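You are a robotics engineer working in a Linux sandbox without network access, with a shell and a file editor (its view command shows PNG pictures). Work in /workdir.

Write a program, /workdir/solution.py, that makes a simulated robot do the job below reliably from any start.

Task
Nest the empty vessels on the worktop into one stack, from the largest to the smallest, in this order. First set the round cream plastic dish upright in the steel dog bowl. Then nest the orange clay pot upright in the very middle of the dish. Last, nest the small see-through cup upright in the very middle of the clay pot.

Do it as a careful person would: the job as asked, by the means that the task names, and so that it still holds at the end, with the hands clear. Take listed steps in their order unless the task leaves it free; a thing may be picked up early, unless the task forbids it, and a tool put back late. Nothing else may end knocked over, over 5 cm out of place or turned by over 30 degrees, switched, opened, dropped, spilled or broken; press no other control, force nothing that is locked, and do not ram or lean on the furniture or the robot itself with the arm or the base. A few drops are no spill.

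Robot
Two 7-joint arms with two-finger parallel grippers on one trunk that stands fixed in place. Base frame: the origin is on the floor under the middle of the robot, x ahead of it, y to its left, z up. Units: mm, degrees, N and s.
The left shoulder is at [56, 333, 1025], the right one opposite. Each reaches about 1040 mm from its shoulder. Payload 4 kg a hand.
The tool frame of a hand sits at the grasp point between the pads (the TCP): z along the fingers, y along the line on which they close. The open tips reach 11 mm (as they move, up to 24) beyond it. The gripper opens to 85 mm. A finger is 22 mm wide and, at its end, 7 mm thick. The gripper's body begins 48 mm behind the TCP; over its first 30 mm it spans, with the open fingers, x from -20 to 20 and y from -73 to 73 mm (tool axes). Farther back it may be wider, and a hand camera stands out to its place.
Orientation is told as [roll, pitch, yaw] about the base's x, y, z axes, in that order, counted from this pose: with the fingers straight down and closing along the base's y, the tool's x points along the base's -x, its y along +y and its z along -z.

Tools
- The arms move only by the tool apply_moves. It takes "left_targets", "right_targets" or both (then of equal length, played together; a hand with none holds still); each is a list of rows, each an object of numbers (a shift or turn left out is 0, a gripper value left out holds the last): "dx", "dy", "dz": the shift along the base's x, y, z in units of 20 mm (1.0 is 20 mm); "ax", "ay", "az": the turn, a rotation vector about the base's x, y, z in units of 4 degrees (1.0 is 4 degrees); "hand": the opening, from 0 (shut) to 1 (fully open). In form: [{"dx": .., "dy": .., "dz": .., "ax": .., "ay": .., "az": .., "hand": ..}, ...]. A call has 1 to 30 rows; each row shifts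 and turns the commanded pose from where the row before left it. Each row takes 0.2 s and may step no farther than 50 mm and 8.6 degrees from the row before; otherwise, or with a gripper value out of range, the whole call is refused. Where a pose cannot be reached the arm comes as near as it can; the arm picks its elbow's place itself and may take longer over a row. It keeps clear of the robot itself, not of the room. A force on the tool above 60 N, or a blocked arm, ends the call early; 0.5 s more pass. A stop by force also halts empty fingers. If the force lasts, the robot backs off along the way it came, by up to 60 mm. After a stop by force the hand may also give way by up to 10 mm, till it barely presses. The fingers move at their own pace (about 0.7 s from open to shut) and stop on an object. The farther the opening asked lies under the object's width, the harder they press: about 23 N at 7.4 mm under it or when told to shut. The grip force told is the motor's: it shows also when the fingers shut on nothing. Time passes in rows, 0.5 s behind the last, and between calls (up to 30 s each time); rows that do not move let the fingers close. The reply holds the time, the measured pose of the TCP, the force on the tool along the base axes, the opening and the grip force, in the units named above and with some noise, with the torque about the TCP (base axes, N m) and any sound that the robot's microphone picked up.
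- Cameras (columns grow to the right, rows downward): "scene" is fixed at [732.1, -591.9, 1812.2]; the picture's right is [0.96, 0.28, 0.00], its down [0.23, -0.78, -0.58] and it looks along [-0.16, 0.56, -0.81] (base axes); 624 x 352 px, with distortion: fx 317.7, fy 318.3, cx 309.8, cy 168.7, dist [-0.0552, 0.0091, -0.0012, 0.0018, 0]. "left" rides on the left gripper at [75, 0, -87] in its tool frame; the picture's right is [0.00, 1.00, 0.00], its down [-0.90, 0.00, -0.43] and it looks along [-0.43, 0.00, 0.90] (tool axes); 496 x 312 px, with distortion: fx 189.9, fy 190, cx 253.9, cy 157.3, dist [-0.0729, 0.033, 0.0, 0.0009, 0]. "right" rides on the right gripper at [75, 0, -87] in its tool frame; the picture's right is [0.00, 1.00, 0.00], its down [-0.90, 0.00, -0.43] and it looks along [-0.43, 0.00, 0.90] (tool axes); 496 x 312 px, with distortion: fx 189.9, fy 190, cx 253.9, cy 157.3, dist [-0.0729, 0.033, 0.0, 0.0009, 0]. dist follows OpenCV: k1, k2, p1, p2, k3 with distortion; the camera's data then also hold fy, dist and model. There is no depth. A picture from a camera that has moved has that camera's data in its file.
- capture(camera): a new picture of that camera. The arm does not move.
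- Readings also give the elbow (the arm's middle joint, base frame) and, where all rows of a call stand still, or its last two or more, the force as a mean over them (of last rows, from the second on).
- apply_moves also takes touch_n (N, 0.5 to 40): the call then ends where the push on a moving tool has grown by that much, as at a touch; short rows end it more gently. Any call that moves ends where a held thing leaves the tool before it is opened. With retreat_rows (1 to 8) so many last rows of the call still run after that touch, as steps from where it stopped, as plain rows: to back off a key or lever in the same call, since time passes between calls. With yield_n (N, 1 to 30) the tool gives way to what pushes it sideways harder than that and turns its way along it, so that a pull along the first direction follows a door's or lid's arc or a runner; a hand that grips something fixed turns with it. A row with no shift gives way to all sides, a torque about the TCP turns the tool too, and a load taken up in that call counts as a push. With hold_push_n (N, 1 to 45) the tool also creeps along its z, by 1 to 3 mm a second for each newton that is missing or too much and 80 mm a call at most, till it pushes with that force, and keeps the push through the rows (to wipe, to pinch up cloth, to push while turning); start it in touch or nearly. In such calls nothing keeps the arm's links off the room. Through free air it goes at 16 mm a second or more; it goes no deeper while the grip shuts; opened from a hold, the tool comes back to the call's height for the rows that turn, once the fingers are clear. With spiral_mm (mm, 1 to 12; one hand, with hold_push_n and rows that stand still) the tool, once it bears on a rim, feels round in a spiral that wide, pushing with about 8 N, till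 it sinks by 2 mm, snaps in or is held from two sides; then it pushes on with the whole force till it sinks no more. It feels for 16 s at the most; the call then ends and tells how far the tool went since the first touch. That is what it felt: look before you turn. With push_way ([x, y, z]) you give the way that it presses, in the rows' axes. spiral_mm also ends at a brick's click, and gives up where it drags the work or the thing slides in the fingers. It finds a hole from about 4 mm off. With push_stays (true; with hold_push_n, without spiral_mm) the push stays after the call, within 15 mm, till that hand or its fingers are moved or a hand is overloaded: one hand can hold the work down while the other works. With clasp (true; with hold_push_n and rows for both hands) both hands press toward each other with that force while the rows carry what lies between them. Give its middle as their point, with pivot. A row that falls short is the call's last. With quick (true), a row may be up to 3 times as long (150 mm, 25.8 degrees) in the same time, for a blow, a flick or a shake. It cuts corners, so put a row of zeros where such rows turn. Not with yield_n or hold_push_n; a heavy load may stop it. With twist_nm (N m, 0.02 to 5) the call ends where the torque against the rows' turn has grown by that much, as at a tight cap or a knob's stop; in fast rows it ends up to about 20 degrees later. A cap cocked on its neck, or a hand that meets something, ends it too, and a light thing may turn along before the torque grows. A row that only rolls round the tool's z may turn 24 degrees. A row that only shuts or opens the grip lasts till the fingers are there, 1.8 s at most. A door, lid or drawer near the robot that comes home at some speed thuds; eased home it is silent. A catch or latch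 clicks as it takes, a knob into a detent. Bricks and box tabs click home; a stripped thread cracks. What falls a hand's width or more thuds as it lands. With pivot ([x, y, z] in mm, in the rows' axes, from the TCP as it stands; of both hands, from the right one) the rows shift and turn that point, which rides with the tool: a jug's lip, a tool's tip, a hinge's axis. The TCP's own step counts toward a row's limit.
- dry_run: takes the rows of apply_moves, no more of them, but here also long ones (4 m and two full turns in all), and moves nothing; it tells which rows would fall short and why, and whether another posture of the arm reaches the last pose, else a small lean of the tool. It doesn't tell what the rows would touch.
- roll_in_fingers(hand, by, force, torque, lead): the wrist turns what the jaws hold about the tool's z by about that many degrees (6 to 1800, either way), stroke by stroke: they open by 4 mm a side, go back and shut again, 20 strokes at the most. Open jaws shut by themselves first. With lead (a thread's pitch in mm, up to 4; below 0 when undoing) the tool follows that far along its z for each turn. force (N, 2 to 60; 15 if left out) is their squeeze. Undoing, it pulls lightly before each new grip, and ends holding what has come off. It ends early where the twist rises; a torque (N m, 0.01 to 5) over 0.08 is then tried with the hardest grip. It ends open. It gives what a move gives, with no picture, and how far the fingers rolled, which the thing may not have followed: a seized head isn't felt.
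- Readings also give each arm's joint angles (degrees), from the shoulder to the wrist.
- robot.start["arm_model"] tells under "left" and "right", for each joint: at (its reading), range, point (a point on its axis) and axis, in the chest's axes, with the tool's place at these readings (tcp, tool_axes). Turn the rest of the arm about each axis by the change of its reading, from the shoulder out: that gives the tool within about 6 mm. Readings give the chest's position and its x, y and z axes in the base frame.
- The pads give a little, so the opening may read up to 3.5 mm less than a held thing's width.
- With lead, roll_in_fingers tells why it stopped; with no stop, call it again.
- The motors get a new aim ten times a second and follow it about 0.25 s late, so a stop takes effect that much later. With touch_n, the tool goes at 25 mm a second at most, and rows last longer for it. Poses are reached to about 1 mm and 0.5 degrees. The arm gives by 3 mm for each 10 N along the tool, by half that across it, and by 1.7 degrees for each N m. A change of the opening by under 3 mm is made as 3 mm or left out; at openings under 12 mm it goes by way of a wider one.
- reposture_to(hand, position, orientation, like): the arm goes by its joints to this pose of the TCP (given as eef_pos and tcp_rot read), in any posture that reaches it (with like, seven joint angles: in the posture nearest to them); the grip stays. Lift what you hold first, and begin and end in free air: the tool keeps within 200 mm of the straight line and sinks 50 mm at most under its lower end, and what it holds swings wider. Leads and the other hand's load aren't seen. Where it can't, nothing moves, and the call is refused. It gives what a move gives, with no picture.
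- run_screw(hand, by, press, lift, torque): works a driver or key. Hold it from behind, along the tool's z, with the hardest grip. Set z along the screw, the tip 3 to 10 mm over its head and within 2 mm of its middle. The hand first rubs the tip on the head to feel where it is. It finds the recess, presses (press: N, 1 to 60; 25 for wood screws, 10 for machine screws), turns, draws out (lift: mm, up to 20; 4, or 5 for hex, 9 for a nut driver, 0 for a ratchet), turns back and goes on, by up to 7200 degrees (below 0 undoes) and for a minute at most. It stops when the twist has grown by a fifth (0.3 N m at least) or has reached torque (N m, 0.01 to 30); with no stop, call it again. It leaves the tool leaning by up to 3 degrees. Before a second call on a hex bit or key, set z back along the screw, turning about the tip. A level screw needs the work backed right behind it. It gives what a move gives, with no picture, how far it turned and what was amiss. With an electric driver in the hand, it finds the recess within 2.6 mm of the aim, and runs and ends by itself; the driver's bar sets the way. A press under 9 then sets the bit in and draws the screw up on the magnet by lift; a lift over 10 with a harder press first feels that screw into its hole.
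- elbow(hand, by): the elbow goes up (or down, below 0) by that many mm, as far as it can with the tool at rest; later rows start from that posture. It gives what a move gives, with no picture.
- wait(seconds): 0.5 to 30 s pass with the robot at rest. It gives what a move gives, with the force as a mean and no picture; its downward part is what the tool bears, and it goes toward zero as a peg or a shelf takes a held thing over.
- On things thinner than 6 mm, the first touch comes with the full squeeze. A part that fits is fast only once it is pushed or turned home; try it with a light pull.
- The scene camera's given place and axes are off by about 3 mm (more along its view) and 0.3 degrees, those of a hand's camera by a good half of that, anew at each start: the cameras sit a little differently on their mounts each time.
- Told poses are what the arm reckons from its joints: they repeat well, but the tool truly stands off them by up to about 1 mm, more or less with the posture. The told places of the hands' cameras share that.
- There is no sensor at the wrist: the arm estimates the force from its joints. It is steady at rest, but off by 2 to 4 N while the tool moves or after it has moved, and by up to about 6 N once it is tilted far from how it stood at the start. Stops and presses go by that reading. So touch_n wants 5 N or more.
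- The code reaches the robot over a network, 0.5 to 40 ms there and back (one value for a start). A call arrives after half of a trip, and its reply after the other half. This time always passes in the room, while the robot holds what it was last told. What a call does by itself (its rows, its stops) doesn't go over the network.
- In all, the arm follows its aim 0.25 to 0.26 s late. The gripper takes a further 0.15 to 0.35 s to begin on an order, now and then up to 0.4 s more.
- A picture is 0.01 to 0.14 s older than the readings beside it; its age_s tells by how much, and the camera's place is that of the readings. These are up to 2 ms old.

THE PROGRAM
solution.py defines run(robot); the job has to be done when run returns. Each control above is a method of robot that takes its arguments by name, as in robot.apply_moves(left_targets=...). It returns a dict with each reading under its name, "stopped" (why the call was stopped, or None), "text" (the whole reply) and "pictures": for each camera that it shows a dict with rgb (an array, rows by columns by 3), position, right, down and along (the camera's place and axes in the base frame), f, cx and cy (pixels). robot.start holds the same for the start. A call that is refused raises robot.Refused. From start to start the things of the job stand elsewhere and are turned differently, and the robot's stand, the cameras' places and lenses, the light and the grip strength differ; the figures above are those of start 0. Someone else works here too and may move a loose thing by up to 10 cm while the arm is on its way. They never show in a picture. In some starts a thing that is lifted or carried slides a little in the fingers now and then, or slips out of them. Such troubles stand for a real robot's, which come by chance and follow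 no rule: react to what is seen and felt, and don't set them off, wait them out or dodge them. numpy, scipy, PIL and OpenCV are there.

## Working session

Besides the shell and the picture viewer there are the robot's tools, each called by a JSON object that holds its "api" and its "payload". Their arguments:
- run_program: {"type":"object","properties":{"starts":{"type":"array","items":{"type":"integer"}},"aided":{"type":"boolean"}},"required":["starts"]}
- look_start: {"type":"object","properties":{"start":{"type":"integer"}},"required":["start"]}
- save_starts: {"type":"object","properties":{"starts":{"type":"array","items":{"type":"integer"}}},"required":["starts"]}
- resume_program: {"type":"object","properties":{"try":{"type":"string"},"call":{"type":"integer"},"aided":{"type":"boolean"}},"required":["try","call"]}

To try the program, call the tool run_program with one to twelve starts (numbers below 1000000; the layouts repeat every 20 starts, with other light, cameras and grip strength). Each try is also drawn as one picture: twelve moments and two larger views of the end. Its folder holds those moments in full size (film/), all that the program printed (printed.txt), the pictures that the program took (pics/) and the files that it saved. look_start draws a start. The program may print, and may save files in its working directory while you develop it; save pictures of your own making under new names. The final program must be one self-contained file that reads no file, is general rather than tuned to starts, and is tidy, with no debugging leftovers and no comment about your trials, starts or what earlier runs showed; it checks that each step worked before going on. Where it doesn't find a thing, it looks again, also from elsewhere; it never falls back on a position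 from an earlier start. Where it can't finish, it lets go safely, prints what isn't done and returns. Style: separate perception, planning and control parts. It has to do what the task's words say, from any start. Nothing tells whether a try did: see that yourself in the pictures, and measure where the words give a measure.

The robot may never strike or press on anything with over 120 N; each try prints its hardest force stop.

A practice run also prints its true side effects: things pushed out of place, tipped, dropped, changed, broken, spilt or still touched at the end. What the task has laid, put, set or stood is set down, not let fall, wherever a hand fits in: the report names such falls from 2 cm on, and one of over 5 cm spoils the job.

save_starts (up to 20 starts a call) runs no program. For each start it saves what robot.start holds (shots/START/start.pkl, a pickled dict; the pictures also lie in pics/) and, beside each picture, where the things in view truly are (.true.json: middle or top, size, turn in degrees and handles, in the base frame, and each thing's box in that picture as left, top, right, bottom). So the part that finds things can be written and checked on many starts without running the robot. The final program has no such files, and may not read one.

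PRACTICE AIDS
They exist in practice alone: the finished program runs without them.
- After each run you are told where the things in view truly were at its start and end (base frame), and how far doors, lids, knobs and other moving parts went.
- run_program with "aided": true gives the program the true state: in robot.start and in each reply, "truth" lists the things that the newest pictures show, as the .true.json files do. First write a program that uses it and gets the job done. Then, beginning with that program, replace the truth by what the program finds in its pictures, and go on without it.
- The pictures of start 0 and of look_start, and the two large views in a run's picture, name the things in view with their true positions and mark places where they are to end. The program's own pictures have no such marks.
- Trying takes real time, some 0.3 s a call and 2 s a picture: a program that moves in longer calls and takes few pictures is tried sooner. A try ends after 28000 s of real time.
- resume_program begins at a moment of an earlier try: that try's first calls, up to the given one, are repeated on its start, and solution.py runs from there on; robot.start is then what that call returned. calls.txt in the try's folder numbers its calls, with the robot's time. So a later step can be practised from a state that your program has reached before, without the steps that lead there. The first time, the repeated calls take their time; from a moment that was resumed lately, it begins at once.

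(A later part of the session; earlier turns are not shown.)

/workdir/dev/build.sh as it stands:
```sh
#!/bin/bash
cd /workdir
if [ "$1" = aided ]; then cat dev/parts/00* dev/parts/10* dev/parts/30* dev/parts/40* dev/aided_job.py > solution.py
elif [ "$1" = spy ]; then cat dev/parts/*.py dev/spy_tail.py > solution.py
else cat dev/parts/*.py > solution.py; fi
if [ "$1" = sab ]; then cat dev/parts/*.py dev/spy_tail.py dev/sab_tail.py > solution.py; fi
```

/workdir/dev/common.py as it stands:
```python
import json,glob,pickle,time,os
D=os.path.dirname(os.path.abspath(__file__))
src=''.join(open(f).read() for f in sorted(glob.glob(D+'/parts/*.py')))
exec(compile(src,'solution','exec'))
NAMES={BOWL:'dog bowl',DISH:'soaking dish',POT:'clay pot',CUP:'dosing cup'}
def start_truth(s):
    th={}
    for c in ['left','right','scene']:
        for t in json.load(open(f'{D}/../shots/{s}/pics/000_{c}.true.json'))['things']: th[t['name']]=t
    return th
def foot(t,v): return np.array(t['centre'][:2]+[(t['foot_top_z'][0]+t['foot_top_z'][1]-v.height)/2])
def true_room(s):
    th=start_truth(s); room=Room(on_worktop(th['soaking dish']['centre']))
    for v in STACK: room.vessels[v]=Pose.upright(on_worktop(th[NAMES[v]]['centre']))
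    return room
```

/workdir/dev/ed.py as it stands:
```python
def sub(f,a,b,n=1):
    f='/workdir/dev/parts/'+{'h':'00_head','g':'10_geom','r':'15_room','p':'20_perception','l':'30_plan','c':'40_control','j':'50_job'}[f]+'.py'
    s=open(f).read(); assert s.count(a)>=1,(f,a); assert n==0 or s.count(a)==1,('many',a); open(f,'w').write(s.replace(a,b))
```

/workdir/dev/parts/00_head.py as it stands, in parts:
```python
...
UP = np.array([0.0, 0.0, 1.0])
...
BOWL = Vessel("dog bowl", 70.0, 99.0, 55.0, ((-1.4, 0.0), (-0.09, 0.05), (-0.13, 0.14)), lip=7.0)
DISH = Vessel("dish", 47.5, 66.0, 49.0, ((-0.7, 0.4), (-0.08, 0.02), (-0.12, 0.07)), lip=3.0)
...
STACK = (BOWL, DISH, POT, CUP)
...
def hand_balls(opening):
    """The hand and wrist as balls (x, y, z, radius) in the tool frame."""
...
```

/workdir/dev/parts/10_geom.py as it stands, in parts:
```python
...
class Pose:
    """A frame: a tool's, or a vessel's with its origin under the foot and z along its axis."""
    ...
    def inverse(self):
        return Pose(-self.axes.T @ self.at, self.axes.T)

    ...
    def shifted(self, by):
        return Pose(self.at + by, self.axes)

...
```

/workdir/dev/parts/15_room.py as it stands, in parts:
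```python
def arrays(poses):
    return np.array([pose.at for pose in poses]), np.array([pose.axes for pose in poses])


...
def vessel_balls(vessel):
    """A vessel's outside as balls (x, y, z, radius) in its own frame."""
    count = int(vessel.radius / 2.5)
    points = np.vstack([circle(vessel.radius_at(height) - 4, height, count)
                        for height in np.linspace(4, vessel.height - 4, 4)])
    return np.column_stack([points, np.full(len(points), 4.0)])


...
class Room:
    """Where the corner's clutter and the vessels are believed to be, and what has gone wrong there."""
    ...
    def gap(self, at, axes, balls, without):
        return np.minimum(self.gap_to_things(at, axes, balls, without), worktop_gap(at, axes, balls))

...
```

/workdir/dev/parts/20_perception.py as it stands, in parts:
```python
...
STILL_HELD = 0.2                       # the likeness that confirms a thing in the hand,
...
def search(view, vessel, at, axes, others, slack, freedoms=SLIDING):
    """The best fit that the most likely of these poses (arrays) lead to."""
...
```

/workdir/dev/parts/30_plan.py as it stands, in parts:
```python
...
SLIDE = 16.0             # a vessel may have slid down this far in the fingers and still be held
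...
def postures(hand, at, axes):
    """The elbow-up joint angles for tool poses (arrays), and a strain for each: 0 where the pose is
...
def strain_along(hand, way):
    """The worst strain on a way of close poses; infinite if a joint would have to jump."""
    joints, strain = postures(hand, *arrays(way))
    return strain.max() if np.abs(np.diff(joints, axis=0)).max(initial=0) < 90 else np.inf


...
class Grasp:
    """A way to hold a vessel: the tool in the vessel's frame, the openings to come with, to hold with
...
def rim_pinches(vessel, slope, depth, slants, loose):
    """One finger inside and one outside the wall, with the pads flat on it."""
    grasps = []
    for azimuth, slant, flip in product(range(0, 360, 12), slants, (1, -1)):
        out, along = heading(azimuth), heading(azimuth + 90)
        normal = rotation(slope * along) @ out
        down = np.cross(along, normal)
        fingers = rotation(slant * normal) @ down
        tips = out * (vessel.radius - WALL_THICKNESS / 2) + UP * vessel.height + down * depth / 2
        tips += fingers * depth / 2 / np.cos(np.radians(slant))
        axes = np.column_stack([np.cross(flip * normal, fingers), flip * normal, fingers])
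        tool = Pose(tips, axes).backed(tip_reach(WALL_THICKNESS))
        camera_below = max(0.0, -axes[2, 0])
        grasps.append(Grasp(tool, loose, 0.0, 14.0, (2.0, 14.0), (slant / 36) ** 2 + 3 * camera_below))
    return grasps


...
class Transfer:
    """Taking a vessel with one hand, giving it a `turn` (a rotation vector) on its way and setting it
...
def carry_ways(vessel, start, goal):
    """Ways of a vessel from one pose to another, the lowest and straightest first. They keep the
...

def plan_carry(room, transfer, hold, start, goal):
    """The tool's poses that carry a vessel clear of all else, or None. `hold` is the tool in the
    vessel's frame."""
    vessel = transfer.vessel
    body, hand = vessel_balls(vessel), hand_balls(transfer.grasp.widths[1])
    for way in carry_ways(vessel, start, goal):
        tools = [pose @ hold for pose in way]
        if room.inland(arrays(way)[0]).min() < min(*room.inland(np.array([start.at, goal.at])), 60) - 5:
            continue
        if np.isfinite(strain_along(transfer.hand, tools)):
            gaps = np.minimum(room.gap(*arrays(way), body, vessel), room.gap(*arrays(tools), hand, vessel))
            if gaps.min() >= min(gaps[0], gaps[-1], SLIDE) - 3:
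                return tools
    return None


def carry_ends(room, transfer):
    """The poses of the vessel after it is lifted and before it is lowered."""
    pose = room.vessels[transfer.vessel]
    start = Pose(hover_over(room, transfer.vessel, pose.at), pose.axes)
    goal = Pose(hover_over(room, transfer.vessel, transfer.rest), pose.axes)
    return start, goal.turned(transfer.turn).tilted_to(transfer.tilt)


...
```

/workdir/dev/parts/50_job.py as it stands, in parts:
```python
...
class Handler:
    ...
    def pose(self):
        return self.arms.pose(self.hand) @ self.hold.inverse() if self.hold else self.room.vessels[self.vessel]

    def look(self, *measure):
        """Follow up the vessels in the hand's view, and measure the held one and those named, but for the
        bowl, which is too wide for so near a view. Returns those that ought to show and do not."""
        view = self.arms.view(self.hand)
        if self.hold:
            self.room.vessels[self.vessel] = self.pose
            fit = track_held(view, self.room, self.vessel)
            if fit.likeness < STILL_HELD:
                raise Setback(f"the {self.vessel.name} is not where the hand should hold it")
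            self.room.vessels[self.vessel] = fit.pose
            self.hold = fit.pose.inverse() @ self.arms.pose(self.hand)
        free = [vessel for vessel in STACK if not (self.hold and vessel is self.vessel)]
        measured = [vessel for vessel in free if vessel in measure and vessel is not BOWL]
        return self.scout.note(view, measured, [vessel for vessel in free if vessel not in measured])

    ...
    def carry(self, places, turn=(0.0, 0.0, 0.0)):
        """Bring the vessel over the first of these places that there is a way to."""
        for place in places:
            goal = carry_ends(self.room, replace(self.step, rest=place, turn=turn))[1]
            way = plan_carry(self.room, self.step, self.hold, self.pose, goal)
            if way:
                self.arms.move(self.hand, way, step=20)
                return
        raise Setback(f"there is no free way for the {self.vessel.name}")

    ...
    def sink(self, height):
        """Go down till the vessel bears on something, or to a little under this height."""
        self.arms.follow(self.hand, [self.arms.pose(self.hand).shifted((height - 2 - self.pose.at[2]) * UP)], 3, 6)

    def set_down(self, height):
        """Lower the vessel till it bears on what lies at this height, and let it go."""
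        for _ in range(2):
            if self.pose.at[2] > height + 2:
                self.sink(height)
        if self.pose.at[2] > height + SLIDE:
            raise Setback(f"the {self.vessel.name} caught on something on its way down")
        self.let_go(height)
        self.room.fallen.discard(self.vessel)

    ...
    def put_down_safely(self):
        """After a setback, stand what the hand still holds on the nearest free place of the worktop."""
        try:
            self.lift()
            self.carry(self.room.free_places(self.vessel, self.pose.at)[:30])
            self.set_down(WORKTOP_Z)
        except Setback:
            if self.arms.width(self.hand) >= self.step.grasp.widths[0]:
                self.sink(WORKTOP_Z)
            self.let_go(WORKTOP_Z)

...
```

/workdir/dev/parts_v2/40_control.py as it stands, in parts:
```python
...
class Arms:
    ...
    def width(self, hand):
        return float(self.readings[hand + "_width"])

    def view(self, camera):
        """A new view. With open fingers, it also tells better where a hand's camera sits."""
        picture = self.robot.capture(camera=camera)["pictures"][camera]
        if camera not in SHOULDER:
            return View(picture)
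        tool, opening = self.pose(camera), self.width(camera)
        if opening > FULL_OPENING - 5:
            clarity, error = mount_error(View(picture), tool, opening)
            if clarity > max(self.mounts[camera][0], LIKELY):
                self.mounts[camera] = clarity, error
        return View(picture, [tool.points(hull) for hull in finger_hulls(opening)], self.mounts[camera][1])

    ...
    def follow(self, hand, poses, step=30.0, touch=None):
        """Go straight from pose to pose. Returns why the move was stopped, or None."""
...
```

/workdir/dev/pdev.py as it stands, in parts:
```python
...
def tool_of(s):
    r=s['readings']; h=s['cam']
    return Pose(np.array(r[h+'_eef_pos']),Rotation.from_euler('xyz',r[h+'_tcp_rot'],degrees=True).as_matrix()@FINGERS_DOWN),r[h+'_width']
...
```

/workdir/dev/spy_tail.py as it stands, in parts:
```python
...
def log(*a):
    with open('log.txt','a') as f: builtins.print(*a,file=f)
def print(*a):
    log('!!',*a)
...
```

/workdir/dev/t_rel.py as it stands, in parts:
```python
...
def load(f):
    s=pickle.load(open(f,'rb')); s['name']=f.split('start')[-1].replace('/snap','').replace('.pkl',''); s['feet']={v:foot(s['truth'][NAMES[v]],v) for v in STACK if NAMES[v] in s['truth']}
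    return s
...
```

```bash
cd /workdir/runs; grep -v "snap\|find_\|reach_in\|survey\|come_over" 020_start65/log.txt | sed -n '/== MOVE dish/,/== MOVE cup/p' | grep -v "track cup\|look_closely" | cut -c1-100 | awk '/lower_into|centre|sink|\*|\+\+|==/ || (/track/ && n)  {print} /lower_into/{n=1} /==/{n=0}' | grep -v "track dog" | head -75
```

```text
== MOVE dish right lean 23 turn [0. 0. 0.] open 26.0 [763. 109. 910.] -> [ 645. -314.  914.] dog bow
      * soaking dish [769, 108, 937] tilt 4 [909.0, 966.0]
      * soaking dish [769, 107, 962] tilt 3 [933.0, 990.0]
      * soaking dish [708, -269, 1013] tilt 4 [984.0, 1042.0]
      * soaking dish [644, -316, 1012] tilt 4 [983.0, 1041.0]
      * soaking dish [646, -313, 1012] tilt 4 [983.0, 1041.0]
  t118.9 lower_into appl r [ 615 -371  990] F [1.4, 0.1, 1.7] w 4.1  
      * soaking dish [645, -312, 961] tilt 4 [932.0, 990.0]
       track_held dish 0.42 [ 649.3 -308.   934.1] tilt 0 d 6.9
       track clay pot 0.72 [614.7  29.  910. ] tilt 0 d 11.3
  t120.3 lower_into appl r [ 611 -376  990] F [2.0, 1.2, 0.0] w 4.1  
      * soaking dish [641, -317, 961] tilt 4 [932.0, 990.0]
  t122.5 sink appl r [ 611 -376  969] F [1.1, 0.2, 4.2] w 4.1  
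      * soaking dish [641, -318, 941] tilt 4 [912.0, 970.0]
  t123.8 lower_into appl r [ 611 -376  967] F [1.2, 0.0, 0.8] w 14.0  
      * soaking dish [638, -321, 938] tilt 0 [914.0, 963.0]
      * dog bowl [643, -319, 937] tilt 0 [910.0, 965.0]
       track clay pot 0.73 [615.4  18.5 910. ] tilt 0 d 0.9
== MOVE clay pot right lean 12 turn [0. 0. 0.] open 26.0 [615.  18. 910.] -> [ 637. -320.  918.] dis
      * clay pot [611, 18, 950] tilt 0 [910.0, 991.0]
      * clay pot [612, 19, 973] tilt 1 [932.0, 1014.0]
      * clay pot [637, -321, 1025] tilt 1 [984.0, 1066.0]
      * clay pot [637, -322, 1023] tilt 1 [982.0, 1065.0]
      * clay pot [639, -322, 1025] tilt 1 [983.0, 1066.0]
  t178.1 lower_into appl r [ 617 -287 1027] F [0.9, 0.9, 0.0] w 4.1  
      * clay pot [638, -321, 977] tilt 1 [936.0, 1018.0]
       track_held clay pot 0.61 [ 636.8 -320.   937.8] tilt 0 d 0.3
       track dish 0.76 [ 637.7 -320.5  914. ] tilt 0 d 0.8
  t179.7 lower_into appl r [ 619 -288 1027] F [1.0, 0.7, -0.6] w 4.1  
  t181.8 sink appl r [ 618 -288 1008] F [0.9, 1.1, 3.3] w 4.1  
      * clay pot [639, -322, 958] tilt 0 [918.0, 999.0]
  t184.0 lower_into appl r [ 618 -288 1008] F [1.0, 0.6, 0.8] w 14.0  
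      * clay pot [642, -326, 958] tilt 0 [918.0, 999.0]
       track dish 0.65 [ 637.7 -320.8  914. ] tilt 0 d 0.3
       track clay pot 0.53 [ 641.8 -325.3  918. ] tilt 0 d 6.0
++ regrip [-4.1  4.5  0. ]
      * clay pot [639, -323, 958] tilt 0 [918.0, 999.0]
  t186.7 centre appl r [ 618 -288 1010] F [0.8, 0.4, -1.9] w 4.1  
      * clay pot [638, -322, 960] tilt 0 [919.0, 1001.0]
  t187.4 centre appl r [ 618 -288 1013] F [0.3, 0.0, -2.9] w 4.1  
      * clay pot [639, -322, 964] tilt 0 [923.0, 1004.0]
  t188.6 centre appl r [ 614 -283 1014] F [1.0, -1.3, -1.1] w 4.1  
      * clay pot [635, -317, 964] tilt 0 [923.0, 1005.0]
  t189.7 sink appl r [ 615 -282 1007] F [-0.1, -0.6, 3.8] w 4.1  
      * clay pot [635, -317, 958] tilt 0 [918.0, 999.0]
  t191.0 centre appl r [ 615 -283 1007] F [0.4, 0.2, 4.9] w 13.6  
      * clay pot [638, -322, 958] tilt 0 [918.0, 999.0]
       track dish 0.75 [ 637.8 -320.8  914. ] tilt 0 d 0.1
       track clay pot 0.66 [ 637.3 -322.5  918. ] tilt 0 d 2.7
++ regrip [0.5 1.7 0. ]
      * clay pot [636, -319, 959] tilt 1 [917.0, 1000.0]
  t193.8 centre appl r [ 614 -283 1010] F [0.3, -0.6, -2.1] w 4.1  
      * clay pot [634, -318, 960] tilt 0 [920.0, 1001.0]
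  t194.7 centre appl r [ 616 -284 1013] F [-1.1, 0.4, -1.8] w 4.1  
      * clay pot [637, -319, 964] tilt 0 [923.0, 1005.0]
  t195.4 centre appl r [ 617 -282 1013] F [-0.8, -0.7, -1.6] w 4.1  
      * clay pot [638, -317, 964] tilt 0 [924.0, 1005.0]
  t197.1 sink appl r [ 616 -282 1008] F [-0.2, 0.3, 1.9] w 4.1 stopped in row 3 (right hand): the fo
      * clay pot [637, -317, 959] tilt 0 [918.0, 1000.0]
  t198.4 centre appl r [ 616 -282 1007] F [-0.2, 0.3, 1.4] w 14.0  
       track dish 0.76 [ 637.6 -320.5  914. ] tilt 0 d 0.4
       track clay pot 0.71 [ 636.8 -317.5  918. ] tilt 0 d 3.4
++ regrip [ 0.8 -3.   0. ]
  t201.5 centre appl r [ 616 -282 1011] F [0.0, -0.1, -2.4] w 4.1  
      * clay pot [637, -316, 962] tilt 0 [922.0, 1003.0]
  t202.2 centre appl r [ 617 -283 1013] F [-0.4, 0.0, -2.9] w 4.1  
      * clay pot [638, -317, 964] tilt 0 [923.0, 1005.0]
  t202.9 centre appl r [ 616 -282 1013] F [0.2, -0.2, -2.6] w 4.1  
  t203.8 centre appl r [ 617 -285 1013] F [0.0, 0.7, -2.7] w 4.1  
      * clay pot [638, -320, 964] tilt 0 [923.0, 1004.0]
  t204.9 sink appl r [ 617 -285 1008] F [-0.3, -0.3, 2.1] w 4.1  
      * clay pot [638, -320, 958] tilt 0 [918.0, 999.0]
  t207.1 centre appl r [ 617 -285 1008] F [-0.2, -0.7, -0.5] w 14.0  
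== MOVE cup right lean 6 turn [0. 0. 0.] open 13.0 [669. -93. 910.] -> [ 638. -318.  922.] clay pot
```

```bash
cd /workdir/dev; cat > t2.py <<'EOF'
from t_astray import *
import re
for d in ('020_start66','017_start55','017_start58','017_start59'):
    L=open(f'../runs/{d}/log.txt').read().split('\n'); k=[i for i,l in enumerate(L) if 'no free way' in l][0]
    j=max(i for i in range(k) if L[i].startswith('== MOVE')); print(L[j][:110])
    n=[int(l.split()[1]) for l in L[j:k] if 'snap' in l and 'lift' in l]
    s=load(glob.glob(f'../runs/{d}/snap_%03d_*'%n[2])[0]); room=Room(s['room'][0],{v:Pose(*s['room'][1][v.name]) for v in STACK}); tool,w=tool_of(s)
    hold=room.vessels[DISH].inverse()@tool; m=re.search(r'turn (\[.*?\]|\S+)',L[j])[1]; turn=float(m.strip('[]').split()[-1])
    rest=np.array(list(map(float,L[j].split('->')[1].split(']')[0].strip(' [').split())))
    tr=Transfer(DISH,s['cam'],Grasp(hold,26,0,14,(2,14),0),turn*UP,0,rest,BOWL); start=room.vessels[DISH]; goal=carry_ends(room,tr)[1]; out=[]
    for way in carry_ways(DISH,start,goal):
        tools=[p@hold for p in way]; g=np.minimum(room.gap(*arrays(way),vessel_balls(DISH),DISH),room.gap(*arrays(tools),hand_balls(14),DISH))
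        out.append('%.0f/%.1f'%(g.min(),strain_along(s['cam'],tools)))
    print('   ends %.0f %.0f'%(g[0],g[-1]),*out,postures(s['cam'],tools[0].at,tools[0].axes)[0].round(),postures(s['cam'],tools[-1].at,tools[-1].axes)[0].round())
EOF
python3 t2.py
```

```text
== MOVE dish left lean 20 turn [  0.   0. -15.] open 26.0 [807. 133. 910.] -> [ 532. -253.  914.] dog bowl
   ends 30 39 -12/0.0 -7/0.0 -11/0.0 -7/0.7 -12/0.0 12/0.0 12/0.0 -2/0.0 12/inf -2/0.0 8/0.1 8/0.2 8/0.1 8/inf 8/0.1 8/0.6 8/0.7 8/0.6 8/inf 8/0.6 [15. 44. -0. 55.  1. 61. 86.] [58. 42. -0. 48. 11. 72. 58.]
== MOVE dish right lean 41 turn 15.0 [652. 123. 910.] -> [ 750. -210.  910.] None
   ends 7 30 -7/0.7 -7/0.5 -7/0.9 -6/0.3 -7/inf 4/0.3 4/0.3 4/0.4 2/0.3 4/0.6 4/0.3 4/0.3 4/0.3 2/0.3 4/0.3 4/0.3 4/0.3 4/0.3 2/0.3 4/0.3 [ 40.  33.   0.  86.  31.  25. -77.] [ -7.  37.  -0.  80. -42.  39.  37.]
== MOVE dish left lean 20 turn 0.0 [710. 136. 910.] -> [ 402. -258.  914.] dog bowl
   ends 30 39 -7/0.0 -7/0.0 -11/0.0 7/0.0 -12/0.0 8/0.0 8/0.0 -1/0.0 8/0.0 -2/0.1 8/0.0 8/0.0 8/0.0 8/0.1 8/0.1 8/0.2 8/0.2 8/0.2 8/0.5 8/0.2 [18. 30. -0. 79.  3. 50. 82.] [73. 40. -0. 53. 18. 78. 27.]
== MOVE dish right lean 31 turn 0.0 [758. 133. 910.] -> [ 630. -278.  914.] dog bowl
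   ends 31 39 -7/0.0 8/0.0 -7/0.0 2/0.0 -7/0.1 10/0.1 10/0.1 10/0.1 2/0.1 10/0.1 6/0.5 6/0.5 6/0.5 2/0.5 6/0.5 6/inf 6/inf 6/inf 2/inf 6/inf [ 30.  50.   0.  47.  -0.  52. -40.] [-13.  19.  -0.  93. -29.  48.  19.]
```

```bash
cd /workdir/runs; for s in 63 60; do echo "-- $s"; grep -v "snap\|reach_in\|come_over" 020_start$s/log.txt | tac | sed '/== MOVE clay/q' | tac | grep -v "track cup\|look_closely\|track dog\|survey\|find_on\|lift\|carry\|line_up\|back_out\|centre appl" | cut -c1-90 | awk '/sink/{n=1} /==/{n=0; print} n' | head -24; done
```

```text
-- 63
== MOVE clay pot left lean 0 turn [0. 0. 0.] open 26.0 [529. 138. 910.] -> [ 512. -113.  9
  t194.4 sink appl l [ 478  -92 1007] F [-0.7, 0.9, 1.7] w 3.6 stopped in row 8 (left hand
      * clay pot [510, -115, 958] tilt 0 [918.0, 999.0]
  t195.7 lower_into appl l [ 478  -92 1007] F [-0.7, 0.7, 1.4] w 14.0  
       track dish 0.72 [ 511.6 -112.7  914. ] tilt 0 d 0.6
       track clay pot 0.62 [ 510.8 -113.5  918. ] tilt 0 d 0.6
       find_nested dish 0.70 [ 511.6 -114.   914. ] tilt 0 d 1.3
       find_nested clay pot 0.72 [ 509.9 -114.9  918. ] tilt 0 d 1.7
       find_nested cup 0.04 [511.4 -86.3 922. ] tilt 0 d 283.7
== MOVE cup left lean 18 turn [0. 0. 0.] open 13.0 [773.  20. 910.] -> [ 510. -115.  922.]
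  t250.2 sink appl l [ 508 -113  987] F [-0.9, -0.3, 3.4] w 38.8 stopped in row 8 (left ha
      * dosing cup [509, -115, 952] tilt 1 [922.0, 982.0]
  t251.7 lower_into appl l [ 508 -113  987] F [-1.0, -0.3, 2.8] w 13.2  
       find_nested dish 0.71 [ 511.5 -114.1  914. ] tilt 0 d 0.1
       find_nested clay pot 0.74 [ 509. -115.  918.] tilt 0 d 0.5
       find_nested cup 0.85 [ 509. -115.  922.] tilt 0 d 0.2
  t268.7  appl l [ 375  -12 1139] F [-0.1, -0.5, 0.4] w 84.8  
  t272.1  repo l [ 337  369 1280] F [0.4, -1.1, -0.3] w 84.8  
!! The stack is complete.
MOUNTS {'left': (0.69, [1.0, 1.8, -1.5]), 'right': (0.0, [0.0, 0.0, 0.0])}
END 272.1
-- 60
== MOVE clay pot right lean 12 turn [0. 0. 0.] open 26.0 [500. 205. 910.] -> [ 656. -279. 
  t314.4 sink appl r [ 681 -310 1009] F [0.2, 1.1, 2.2] w 3.5  
      * clay pot [657, -278, 960] tilt 4 [916.0, 1005.0]
  t316.1 lower_into appl r [ 681 -310 1009] F [-0.9, 1.6, -0.8] w 14.1  
      * clay pot [658, -278, 958] tilt 0 [918.0, 999.0]
       track dish 0.72 [ 656.2 -279.8  914. ] tilt 0 d 0.0
       track clay pot 0.86 [ 656.7 -278.1  918. ] tilt 0 d 1.8
++ regrip [-0.5 -1.7  0. ]
  t318.1 grip appl r [ 681 -310 1009] F [-1.2, 1.5, -0.7] w 3.5  
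      * clay pot [657, -277, 964] tilt 0 [924.0, 1005.0]
      * clay pot [657, -279, 964] tilt 0 [923.0, 1004.0]
  t322.7 sink appl r [ 680 -313 1009] F [2.4, -0.1, 3.0] w 3.5  
      * clay pot [657, -280, 958] tilt 0 [918.0, 999.0]
       track dish 0.78 [ 656.2 -279.8  914. ] tilt 0 d 0.0
       track clay pot 0.80 [ 655.3 -280.7  918. ] tilt 0 d 1.4
       find_nested dish 0.72 [ 656.2 -279.4  914. ] tilt 0 d 0.4
       find_nested clay pot 0.75 [ 655.8 -280.3  918. ] tilt 0 d 0.6
       find_nested cup 0.02 [ 670.2 -298.2  922. ] tilt 0 d 324.6
== MOVE cup right lean 6 turn [0. 0. 0.] open 13.0 [618.  21. 910.] -> [ 656. -280.  922.]
  t383.4 sink appl r [ 653 -281  988] F [-0.8, 1.3, 1.7] w 38.5  
      * dosing cup [656, -281, 951] tilt 0 [922.0, 981.0]
  t385.3 lower_into appl r [ 653 -281  986] F [-1.0, 1.4, -0.2] w 13.2  
       find_nested dish 0.72 [ 655.9 -279.6  914. ] tilt 0 d 0.4
       find_nested clay pot 0.76 [ 654.9 -280.9  918. ] tilt 0 d 0.4
```

```bash
cd /workdir/dev; cat > e7.py <<'EOF'
from ed import sub
sub('l','14.0, (2.0, 14.0)','14.0, (1.2, 14.0)')
sub('l','''def plan_carry(room, transfer, hold, start, goal):
    """The tool's poses that carry a vessel clear of all else, or None. `hold` is the tool in the
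    vessel's frame."""
''','''def plan_carry(room, transfer, hold, start, goal, thrift=0.0):
    """The tool's poses that carry a vessel clear of all else, or None. `hold` is the tool in the
    vessel's frame; `thrift` is the share of the usual room that it may do without."""
''')
sub('l','''            if gaps.min() >= min(gaps[0], gaps[-1], SLIDE) - 3:
''','''            usual = min(gaps[0], gaps[-1], SLIDE)
            if gaps.min() >= usual - max(3, thrift * usual):
''')
sub('j','''        for place in places:
            goal = carry_ends(self.room, replace(self.step, rest=place, turn=turn))[1]
            way = plan_carry(self.room, self.step, self.hold, self.pose, goal)
''','''        for thrift, place in product((0.0, 0.35, 0.6), places):
            goal = carry_ends(self.room, replace(self.step, rest=place, turn=turn))[1]
            way = plan_carry(self.room, self.step, self.hold, self.pose, goal, thrift)
''')
sub('j','''        """Go down till the vessel bears on something, or to a little under this height."""
        self.arms.follow(self.hand, [self.arms.pose(self.hand).shifted((height - 2 - self.pose.at[2]) * UP)], 3, 6)
''','''        """Go down till the vessel bears on something or is at this height."""
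        self.arms.follow(self.hand, [self.arms.pose(self.hand).shifted((height - self.pose.at[2]) * UP)], 3, 6)
''')
sub('j','''            if self.pose.at[2] > height + 2:
''','''            if self.pose.at[2] > height + 2.5 and not self.has_lost_it():
''')
sub('j','''    def look(self, *measure):''','''    def has_lost_it(self):
        """Whether the readings tell that the vessel has slipped out of the fingers."""
        return self.arms.width(self.hand) < self.step.grasp.widths[0] or self.arms.felt_a_loss()

    def look(self, *measure):''')
sub('j','''            if fit.likeness < STILL_HELD:
''','''            if fit.likeness < STILL_HELD or self.has_lost_it():
''')
sub('j','''            if self.arms.width(self.hand) >= self.step.grasp.widths[0]:
''','''            if not self.has_lost_it():
''')
sub('c','''    def view(self, camera):''','''    def felt_a_loss(self):
        """Whether the last move was stopped because a held thing left the fingers."""
        return "left the tool" in (self.readings.get("stopped") or "")

    def view(self, camera):''')
EOF
python3 e7.py; sed -n '/def put_down_safely/,/^def work_on/p' parts/50_job.py
```

```text
    def put_down_safely(self):
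        """After a setback, stand what the hand still holds on the nearest free place of the worktop."""
        try:
            self.lift()
            self.carry(self.room.free_places(self.vessel, self.pose.at)[:30])
            self.set_down(WORKTOP_Z)
        except Setback:
            if not self.has_lost_it():
                self.sink(WORKTOP_Z)
            self.let_go(WORKTOP_Z)

    def transfer(self):
        step = self.step
        try:
            self.reach_in(step.grasp.tool, step.grasp.loose)
            self.grip()
            if step.below is None:
                self.lift()
                self.carry([step.rest], step.turn)
                self.set_down(step.rest[2])
                return
            if apart(self.pose.at, step.rest) > 20:
                self.lift()
                self.carry([step.rest], step.turn)
                self.line_up(step.below)
            self.lower_into(step.below)
            if self.vessel is POT:
                self.centre(step.below)
        finally:
            if self.hold:
                self.put_down_safely()
            self.back_out()


def work_on(scout, stack, amiss):
```

```bash
cd /workdir/dev
sed -i 's/^SAB=.*/SAB=(POT,CUP); LO=0.35; ROUNDS=12/' sab_tail.py; ./build.sh sab; python3 -c "import ast;ast.parse(open('/workdir/solution.py').read())"; python3 tplan.py 0 5 9 14 | cut -c1-200
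```

```text
0: look r 10 gate 27 cz 0.6 | drag l [ -65. -113.] lean 45 gap 12 st 0.4 | ish r L20 T0 | pot r L12 T0 | cup r L6 T0
5: look r 10 gate 26 cz 0.6 | drag r [  49. -152.] lean 45 gap 10 st 0.3 | ish r L31 T0 | pot r L12 T0 | cup r L6 T0
9: look l 10 gate 31 cz 0.6 | drag r [ -53. -119.] lean 45 gap 14 st 0.0 | ish l L20 T0 | pot r L0 T0 | cup r L6 T0
14: look l 10 gate 31 cz 0.6 | drag r [ -15. -139.] lean 45 gap 14 st 0.0 | ish l L20 T0 | pot r L0 T0 | cup l L6 T0
```

{"api": "run_program", "payload": {"starts": [67,68,69,70,71,72], "aided": true}}

```text
start 67: the program ran to its end; ended at 668 s after 356 calls; force stops 0; side effects: none; picture: runs/021_start67/film.png
truly, at the start (base frame, mm): soaking dish middle [795.0, 225.0, 934.0], turned -90.0 degrees; dog bowl middle [646.0, -231.0, 937.0], turned -11.0 degrees; clay pot middle [694.0, 68.0, 950.0], turned -80.0 degrees; dosing cup middle [773.0, -45.0, 939.0], turned -34.0 degrees; washer programme dial middle [405.0, -156.0, 809.0], turned to 0.0 degrees (shut 0.0, open 315.0); iron plug middle [674.0, 251.0, 925.0], turned -140.0 degrees; washer delay key middle [403.0, -50.0, 790.0], slid to -0.0 (shut 0.0, open 2.0); soap drawer middle [482.0, 207.0, 790.0], slid to 0.0 (shut 0.0, open 190.0); washer extra rinse key middle [403.0, -2.0, 790.0], slid to -0.0 (shut 0.0, open 2.0); washer start key middle [404.0, -246.0, 796.0], slid to -0.0 (shut 0.0, open 2.0); iron cord middle [757.0, 276.0, 991.0]; washer spin key middle [403.0, 41.0, 790.0], slid to -0.0 (shut 0.0, open 2.0); washer temperature key middle [403.0, 76.0, 790.0], slid to -0.0 (shut 0.0, open 2.0)
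truly, at the end (base frame, mm): soaking dish middle [651.0, -228.0, 938.0], turned -120.0 degrees; dog bowl middle [646.0, -231.0, 937.0], turned -11.0 degrees; clay pot middle [651.0, -232.0, 958.0], turned -160.0 degrees; dosing cup middle [651.0, -232.0, 951.0], turned -53.0 degrees
truly, parts that move: washer programme dial turns from 0 (shut) to 315 (open) degrees: 0 at the start, 0 to 0 on the way, 0 at the end; washer delay key slides from 0 (shut) to 2 (open) mm: -0 at the start, -0 to -0 on the way, -0 at the end; soap drawer slides from 0 (shut) to 190 (open) mm: 0 at the start, 0 to 0 on the way, 0 at the end; washer extra rinse key slides from 0 (shut) to 2 (open) mm: -0 at the start, -0 to -0 on the way, -0 at the end; washer start key slides from 0 (shut) to 2 (open) mm: -0 at the start, -0 to -0 on the way, -0 at the end; washer spin key slides from 0 (shut) to 2 (open) mm: -0 at the start, -0 to -0 on the way, -0 at the end; washer temperature key slides from 0 (shut) to 2 (open) mm: -0 at the start, -0 to -0 on the way, -0 at the end; black iron heat dial turns from 0 (shut) to 240 (open) degrees: 0 at the start, 0 to 0 on the way, 0 at the end

start 68: the program ran to its end; ended at 690 s after 337 calls; force stops 0; side effects: dose cup tipped; picture: runs/021_start68/film.png
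truly, at the start (base frame, mm): soaking dish middle [745.0, 225.0, 934.0], turned -90.0 degrees; dog bowl middle [483.0, -213.0, 937.0], turned 9.0 degrees; clay pot middle [589.0, 47.0, 950.0], turned -180.0 degrees; dosing cup middle [722.0, 23.0, 939.0], turned -149.0 degrees; iron plug middle [624.0, 251.0, 925.0], turned -140.0 degrees; iron cord middle [707.0, 276.0, 991.0]; soap drawer middle [432.0, 207.0, 790.0], slid to 0.0 (shut 0.0, open 190.0); washer programme dial middle [355.0, -156.0, 809.0], turned to 0.0 degrees (shut 0.0, open 315.0); washer temperature key middle [353.0, 76.0, 790.0], slid to -0.0 (shut 0.0, open 2.0); washer start key middle [354.0, -246.0, 796.0], slid to -0.0 (shut 0.0, open 2.0); washer delay key middle [353.0, -50.0, 790.0], slid to -0.0 (shut 0.0, open 2.0); washer spin key middle [353.0, 41.0, 790.0], slid to -0.0 (shut 0.0, open 2.0); washer extra rinse key middle [353.0, -2.0, 790.0], slid to -0.0 (shut 0.0, open 2.0)
truly, at the end (base frame, mm): soaking dish middle [483.0, -212.0, 938.0], turned -78.0 degrees; dog bowl middle [484.0, -213.0, 937.0], turned 10.0 degrees; clay pot middle [483.0, -209.0, 958.0], turned -62.0 degrees; dosing cup middle [597.0, -130.0, 938.0], turned 140.0 degrees
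truly, parts that move: soap drawer slides from 0 (shut) to 190 (open) mm: 0 at the start, 0 to 0 on the way, 0 at the end; washer programme dial turns from 0 (shut) to 315 (open) degrees: 0 at the start, 0 to 0 on the way, 0 at the end; washer temperature key slides from 0 (shut) to 2 (open) mm: -0 at the start, -0 to -0 on the way, -0 at the end; washer start key slides from 0 (shut) to 2 (open) mm: -0 at the start, -0 to -0 on the way, -0 at the end; washer delay key slides from 0 (shut) to 2 (open) mm: -0 at the start, -0 to -0 on the way, -0 at the end; washer spin key slides from 0 (shut) to 2 (open) mm: -0 at the start, -0 to -0 on the way, -0 at the end; washer extra rinse key slides from 0 (shut) to 2 (open) mm: -0 at the start, -0 to -0 on the way, -0 at the end; black iron heat dial turns from 0 (shut) to 240 (open) degrees: 0 at the start, 0 to 0 on the way, 0 at the end

start 69: the program ran to its end; ended at 400 s after 222 calls; force stops 0; side effects: none; picture: runs/021_start69/film.png
truly, at the start (base frame, mm): soaking dish middle [745.0, 225.0, 934.0], turned -90.0 degrees; dog bowl middle [469.0, -176.0, 937.0], turned -37.0 degrees; clay pot middle [524.0, 44.0, 950.0], turned -54.0 degrees; dosing cup middle [716.0, -225.0, 939.0], turned 129.0 degrees; washer programme dial middle [355.0, -156.0, 809.0], turned to 0.0 degrees (shut 0.0, open 315.0); iron plug middle [624.0, 252.0, 925.0], turned -140.0 degrees; washer delay key middle [353.0, -50.0, 790.0], slid to -0.0 (shut 0.0, open 2.0); washer temperature key middle [353.0, 76.0, 790.0], slid to -0.0 (shut 0.0, open 2.0); washer spin key middle [353.0, 41.0, 790.0], slid to -0.0 (shut 0.0, open 2.0); soap drawer middle [432.0, 207.0, 790.0], slid to 0.0 (shut 0.0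, open 190.0); washer extra rinse key middle [353.0, -2.0, 790.0], slid to -0.0 (shut 0.0, open 2.0); washer start key middle [354.0, -246.0, 796.0], slid to -0.0 (shut 0.0, open 2.0); iron cord middle [707.0, 277.0, 991.0]
truly, at the end (base frame, mm): soaking dish middle [465.0, -171.0, 938.0], turned -83.0 degrees; dog bowl middle [469.0, -176.0, 937.0], turned -37.0 degrees; clay pot middle [464.0, -171.0, 958.0], turned -42.0 degrees; dosing cup middle [464.0, -171.0, 951.0], turned 88.0 degrees
truly, parts that move: washer programme dial turns from 0 (shut) to 315 (open) degrees: 0 at the start, 0 to 0 on the way, 0 at the end; washer delay key slides from 0 (shut) to 2 (open) mm: -0 at the start, -0 to -0 on the way, -0 at the end; washer temperature key slides from 0 (shut) to 2 (open) mm: -0 at the start, -0 to -0 on the way, -0 at the end; washer spin key slides from 0 (shut) to 2 (open) mm: -0 at the start, -0 to -0 on the way, -0 at the end; soap drawer slides from 0 (shut) to 190 (open) mm: 0 at the start, 0 to 0 on the way, 0 at the end; washer extra rinse key slides from 0 (shut) to 2 (open) mm: -0 at the start, -0 to -0 on the way, -0 at the end; washer start key slides from 0 (shut) to 2 (open) mm: -0 at the start, -0 to -0 on the way, -0 at the end; black iron heat dial turns from 0 (shut) to 240 (open) degrees: 0 at the start, 0 to 0 on the way, 0 at the end

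start 70: the program ran to its end; ended at 634 s after 328 calls; force stops 0; side effects: none; picture: runs/021_start70/film.png
truly, at the start (base frame, mm): soaking dish middle [695.0, 275.0, 934.0], turned -90.0 degrees; dog bowl middle [645.0, -237.0, 937.0], turned -177.0 degrees; clay pot middle [573.0, -46.0, 950.0], turned -14.0 degrees; dosing cup middle [565.0, 105.0, 939.0], turned 161.0 degrees; washer programme dial middle [305.0, -106.0, 809.0], turned to 0.0 degrees (shut 0.0, open 315.0); iron plug middle [574.0, 301.0, 925.0], turned -140.0 degrees; washer start key middle [304.0, -196.0, 796.0], slid to -0.0 (shut 0.0, open 2.0); washer temperature key middle [303.0, 126.0, 790.0], slid to -0.0 (shut 0.0, open 2.0); washer spin key middle [303.0, 91.0, 790.0], slid to -0.0 (shut 0.0, open 2.0); washer extra rinse key middle [303.0, 48.0, 790.0], slid to -0.0 (shut 0.0, open 2.0); iron cord middle [657.0, 326.0, 991.0]; soap drawer middle [382.0, 257.0, 790.0], slid to 0.0 (shut 0.0, open 190.0); washer delay key middle [303.0, 0.0, 790.0], slid to -0.0 (shut 0.0, open 2.0)
truly, at the end (base frame, mm): soaking dish middle [646.0, -231.0, 938.0], turned -56.0 degrees; dog bowl middle [646.0, -239.0, 937.0], turned -177.0 degrees; clay pot middle [645.0, -231.0, 958.0], turned 19.0 degrees; dosing cup middle [645.0, -231.0, 951.0], turned 142.0 degrees; iron cord middle [657.0, 326.0, 991.0]; iron plug middle [574.0, 301.0, 925.0], turned -140.0 degrees
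truly, parts that move: washer programme dial turns from 0 (shut) to 315 (open) degrees: 0 at the start, 0 to 0 on the way, 0 at the end; washer start key slides from 0 (shut) to 2 (open) mm: -0 at the start, -0 to -0 on the way, -0 at the end; washer temperature key slides from 0 (shut) to 2 (open) mm: -0 at the start, -0 to -0 on the way, -0 at the end; washer spin key slides from 0 (shut) to 2 (open) mm: -0 at the start, -0 to -0 on the way, -0 at the end; washer extra rinse key slides from 0 (shut) to 2 (open) mm: -0 at the start, -0 to -0 on the way, -0 at the end; soap drawer slides from 0 (shut) to 190 (open) mm: 0 at the start, 0 to 0 on the way, 0 at the end; washer delay key slides from 0 (shut) to 2 (open) mm: -0 at the start, -0 to -0 on the way, -0 at the end; washer spur switch turns from -10 (shut) to 10 (open) degrees: 10 at the start, 10 to 10 on the way, 10 at the end

start 71: the program ran to its end; ended at 336 s after 194 calls; force stops 0; side effects: none; picture: runs/021_start71/film.png
truly, at the start (base frame, mm): soaking dish middle [845.0, 325.0, 934.0], turned -90.0 degrees; dog bowl middle [547.0, -111.0, 937.0], turned 99.0 degrees; clay pot middle [546.0, 92.0, 950.0], turned -151.0 degrees; dosing cup middle [758.0, 113.0, 939.0], turned 61.0 degrees; washer programme dial middle [455.0, -56.0, 809.0], turned to 0.0 degrees (shut 0.0, open 315.0); washer start key middle [454.0, -146.0, 796.0], slid to -0.0 (shut 0.0, open 2.0); washer delay key middle [453.0, 50.0, 790.0], slid to -0.0 (shut 0.0, open 2.0); washer extra rinse key middle [453.0, 98.0, 790.0], slid to -0.0 (shut 0.0, open 2.0); washer spin key middle [453.0, 141.0, 790.0], slid to -0.0 (shut 0.0, open 2.0)
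truly, at the end (base frame, mm): soaking dish middle [548.0, -109.0, 938.0], turned -92.0 degrees; dog bowl middle [547.0, -111.0, 937.0], turned 99.0 degrees; clay pot middle [546.0, -109.0, 958.0], turned -137.0 degrees; dosing cup middle [546.0, -109.0, 951.0], turned 43.0 degrees
truly, parts that move: washer programme dial turns from 0 (shut) to 315 (open) degrees: 0 at the start, 0 to 0 on the way, 0 at the end; washer start key slides from 0 (shut) to 2 (open) mm: -0 at the start, -0 to -0 on the way, -0 at the end; washer delay key slides from 0 (shut) to 2 (open) mm: -0 at the start, -0 to -0 on the way, -0 at the end; washer extra rinse key slides from 0 (shut) to 2 (open) mm: -0 at the start, -0 to -0 on the way, -0 at the end; washer spin key slides from 0 (shut) to 2 (open) mm: -0 at the start, -0 to -0 on the way, -0 at the end; washer temperature key slides from 0 (shut) to 2 (open) mm: -0 at the start, -0 to -0 on the way, -0 at the end; black iron heat dial turns from 0 (shut) to 240 (open) degrees: 0 at the start, 0 to 0 on the way, 0 at the end; soap drawer slides from 0 (shut) to 190 (open) mm: 0 at the start, 0 to 0 on the way, 0 at the end

start 72: the program ran to its end; ended at 472 s after 234 calls; force stops 0; side effects: none; picture: runs/021_start72/film.png
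truly, at the start (base frame, mm): soaking dish middle [695.0, 225.0, 934.0], turned -90.0 degrees; dog bowl middle [423.0, -302.0, 937.0], turned -96.0 degrees; clay pot middle [567.0, 0.0, 950.0], turned 0.0 degrees; dosing cup middle [667.0, 33.0, 939.0], turned -22.0 degrees; iron plug middle [574.0, 251.0, 925.0], turned -140.0 degrees; iron cord middle [657.0, 276.0, 991.0]; washer temperature key middle [303.0, 76.0, 790.0], slid to -0.0 (shut 0.0, open 2.0); soap drawer middle [382.0, 207.0, 790.0], slid to 0.0 (shut 0.0, open 190.0); washer spin key middle [303.0, 41.0, 790.0], slid to -0.0 (shut 0.0, open 2.0); washer programme dial middle [305.0, -156.0, 809.0], turned to 0.0 degrees (shut 0.0, open 315.0); washer extra rinse key middle [303.0, -2.0, 790.0], slid to -0.0 (shut 0.0, open 2.0); washer start key middle [304.0, -246.0, 796.0], slid to -0.0 (shut 0.0, open 2.0); washer delay key middle [303.0, -50.0, 790.0], slid to -0.0 (shut 0.0, open 2.0)
truly, at the end (base frame, mm): soaking dish middle [425.0, -303.0, 938.0], turned -81.0 degrees; dog bowl middle [423.0, -302.0, 937.0], turned -96.0 degrees; clay pot middle [427.0, -303.0, 958.0], turned -1.0 degrees; dosing cup middle [428.0, -303.0, 951.0], turned 89.0 degrees; iron cord middle [657.0, 276.0, 991.0]; iron plug middle [574.0, 251.0, 925.0], turned -140.0 degrees
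truly, parts that move: washer temperature key slides from 0 (shut) to 2 (open) mm: -0 at the start, -0 to -0 on the way, -0 at the end; soap drawer slides from 0 (shut) to 190 (open) mm: 0 at the start, 0 to 0 on the way, 0 at the end; washer spin key slides from 0 (shut) to 2 (open) mm: -0 at the start, -0 to -0 on the way, -0 at the end; washer programme dial turns from 0 (shut) to 315 (open) degrees: 0 at the start, 0 to 0 on the way, 0 at the end; washer extra rinse key slides from 0 (shut) to 2 (open) mm: -0 at the start, -0 to -0 on the way, -0 at the end; washer start key slides from 0 (shut) to 2 (open) mm: -0 at the start, -0 to -0 on the way, -0 at the end; washer delay key slides from 0 (shut) to 2 (open) mm: -0 at the start, -0 to -0 on the way, -0 at the end; black iron heat dial turns from 0 (shut) to 240 (open) degrees: 0 at the start, 0 to 0 on the way, 0 at the end
```

```bash
cd /workdir/dev; python3 summ.py 021 | cut -c1-170
```

```text
67 END 668.0 dr Dr ! Dl Pr ! ! Pal Pal ! Pr++ Car Cr ! ! Pr ! Cr | held 0.42 0.0 0.07 nest 0.22|0.61 cal 0.66 0.65
       1 the right hand did not arrive: stopped in row 2 (right hand): the force on the tool changed by as much as was as
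       1 SABOTAGE clay pot height 76 from bowl 75
       2 slip.
       1 LEANT the left upper arm leant on something, up to 17 N
       1 SABOTAGE cup height 109 from bowl 34
       1 the cup is not where it seemed to be.
68 END 690.3 Cal dr Dl Pr ! ! Par Pr Cr ! ! Cal ! Cal ! Cal ! Cal ! Cal | held 0.06 0.41 0.0 nest 0.22|0.56 cal 0.57 0.57
       1 SABOTAGE clay pot height 76 from bowl 76
       2 slip.
       1 SABOTAGE cup height 70 from bowl 184
       5 the cup does not show where it was.
       1 Not done: the cup and what goes into it are not nested as asked.
69 END 400.2 dr Dl Pr ! ! Pr Cr ! ! Car Cr | held 0.44 0.27 0.23 nest 0.21|0.52 cal 0.57 0.51
       1 SABOTAGE clay pot height 75 from bowl 1
       2 slip.
       1 SABOTAGE cup height 109 from bowl 83
70 END 633.9 dr Dr ! Dr Pr ! ! Dr Par Pr+ Cr ! ! Cr | held 0.34 0.25 0.18 nest 0.28|0.66 cal 0.66 0.62
       1 the right hand did not arrive: stopped in row 11 (right hand): the held thing left the tool; the commanded pose 
       1 SABOTAGE clay pot height 75 from bowl 27
       2 slip.
       1 SABOTAGE cup height 40 from bowl 220
71 END 336.1 dl Dl Pl ! ! Pr Cl ! ! Cr | held 0.54 0.2 0.12 nest 0.21|0.72 cal 0.62 0.55
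       1 SABOTAGE clay pot height 74 from bowl 144
       2 slip.
       1 SABOTAGE cup height 109 from bowl 138
72 END 472.3 dr Dl Pr ! Pr ! ! Pr Cr ! ! Cr | held 0.51 0.37 0.15 nest 0.19|0.65 cal 0.62 0.59
       1 the clay pot or something near it has been moved.
       1 SABOTAGE clay pot height 52 from bowl 177
       2 slip.
       1 SABOTAGE cup height 109 from bowl 3
```

```bash
cd /workdir/runs; grep -v "find_\|come_over\|track dog\|track dish\|track clay" 021_start68/log.txt | tac | sed '/== MOVE cup/q' | tac | head -14 | cut -c1-120; echo; grep -B5 -A1 "LEANT" 021_start67/log.txt | cut -c1-130; grep "== \|LEANT" 021_start67/log.txt | grep -B1 LEANT | cut -c1-130;  grep -B12 -A3 "stopped in row 2" 021_start67/log.txt | grep -v "snap\|track [dc][olu]" | head -14 | cut -c1-110; ls 021_start68/snap*reach_in* | tail -4
```

```text
== MOVE cup left lean 15 turn [-72.  41.  37.] open 85.0 [ 619. -113.  933.] -> [619. -88. 910.] None
  t654.0 reach_in appl l [ 570 -126 1037] F [-0.1, 0.6, 1.0] w 84.8  
  snap 95 left reach_in
       track cup 0.34 [ 622.  -111.4  933.2] tilt 81 d 3.7
  t655.6 reach_in appl l [ 583 -126  992] F [1.0, -0.1, -0.9] w 84.8  
  snap 96 left reach_in
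       track cup 0.26 [ 619.6 -110.9  933.2] tilt 81 d 2.5
  t657.0 reach_in appl l [ 583 -128  991] F [1.3, 0.4, -1.3] w 84.8  
  snap 97 left reach_in
       track cup 0.25 [ 621.2 -111.6  933.2] tilt 81 d 0.8
  t658.2 reach_in appl l [ 583 -127  993] F [1.5, -0.3, -1.7] w 84.8  
  snap 98 left reach_in
       track cup 0.26 [ 622.2 -110.2  933.2] tilt 81 d 1.2
  t660.5 back_out appl l [ 561 -121 1080] F [0.7, -0.6, 0.7] w 84.8  

  t354.3 sink appl l [553   3 944] F [0.6, -0.6, -0.1] w 71.6  
      * clay pot [551, -2, 951] tilt 1 [910.0, 992.0]
  t355.6  appl l [553   3 943] F [-0.1, -1.0, -1.4] w 84.7  
  t356.7 back_out appl l [594  79 971] F [1.2, -1.0, -1.8] w 85.3  
  t358.1 survey appl l [ 516   77 1025] F [1.1, -0.8, -0.3] w 84.7 stopped in row 5 (left hand): the arm was blocked; the commande
!! LEANT the left upper arm leant on something, up to 17 N
  t359.4 survey elbo l [ 516   77 1024] F [0.8, -0.7, 0.2] w 84.7  
== MOVE clay pot left lean 8 turn [-71.  37.  -0.] open 85.0 [552.  -6. 940.] -> [550.  -1. 910.] None
!! LEANT the left upper arm leant on something, up to 17 N
== MOVE dish right lean 41 turn [0. 0. 0.] open 26.0 [844.  74. 910.] -> [ 646. -230.  914.] dog bowl
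  t97.5 come_over appl l [ 579  162 1140] F [0.3, 0.4, -0.5] w 85.3  
  t100.3 come_over repo l [ 337  369 1280] F [-0.6, -0.2, -1.8] w 85.3  
  t104.5 come_over repo r [ 622  -81 1140] F [0.3, -1.7, -1.7] w 84.7  
  t106.2 reach_in appl r [ 622  -82 1140] F [1.2, -2.3, -1.1] w 26.4  
  t108.4 reach_in appl r [ 813  -30 1031] F [0.5, -1.4, -2.3] w 26.4  
       track dish 0.56 [843.   74.6 910. ] tilt 0 d 1.5
  t109.8 reach_in appl r [834  -9 996] F [2.3, -0.9, -0.7] w 26.4  
      * dosing cup [850, -68, 939] tilt 0 [910.0, 968.0]
       track dish 0.52 [842.4  75.3 910. ] tilt 0 d 0.9
  t112.5 reach_in appl r [853  13 972] F [0.2, -0.8, -0.1] w 26.4 stopped in row 2 (right hand): the force on 
      * dosing cup [852, -66, 942] tilt 6 [908.0, 975.0]
  t113.8 back_out appl r [ 809  -27 1039] F [1.6, -1.8, -1.9] w 26.4  
      * dosing cup [851, -69, 939] tilt 0 [910.0, 968.0]
021_start68/snap_095_left_reach_in.pkl
021_start68/snap_096_left_reach_in.pkl
021_start68/snap_097_left_reach_in.pkl
021_start68/snap_098_left_reach_in.pkl
```

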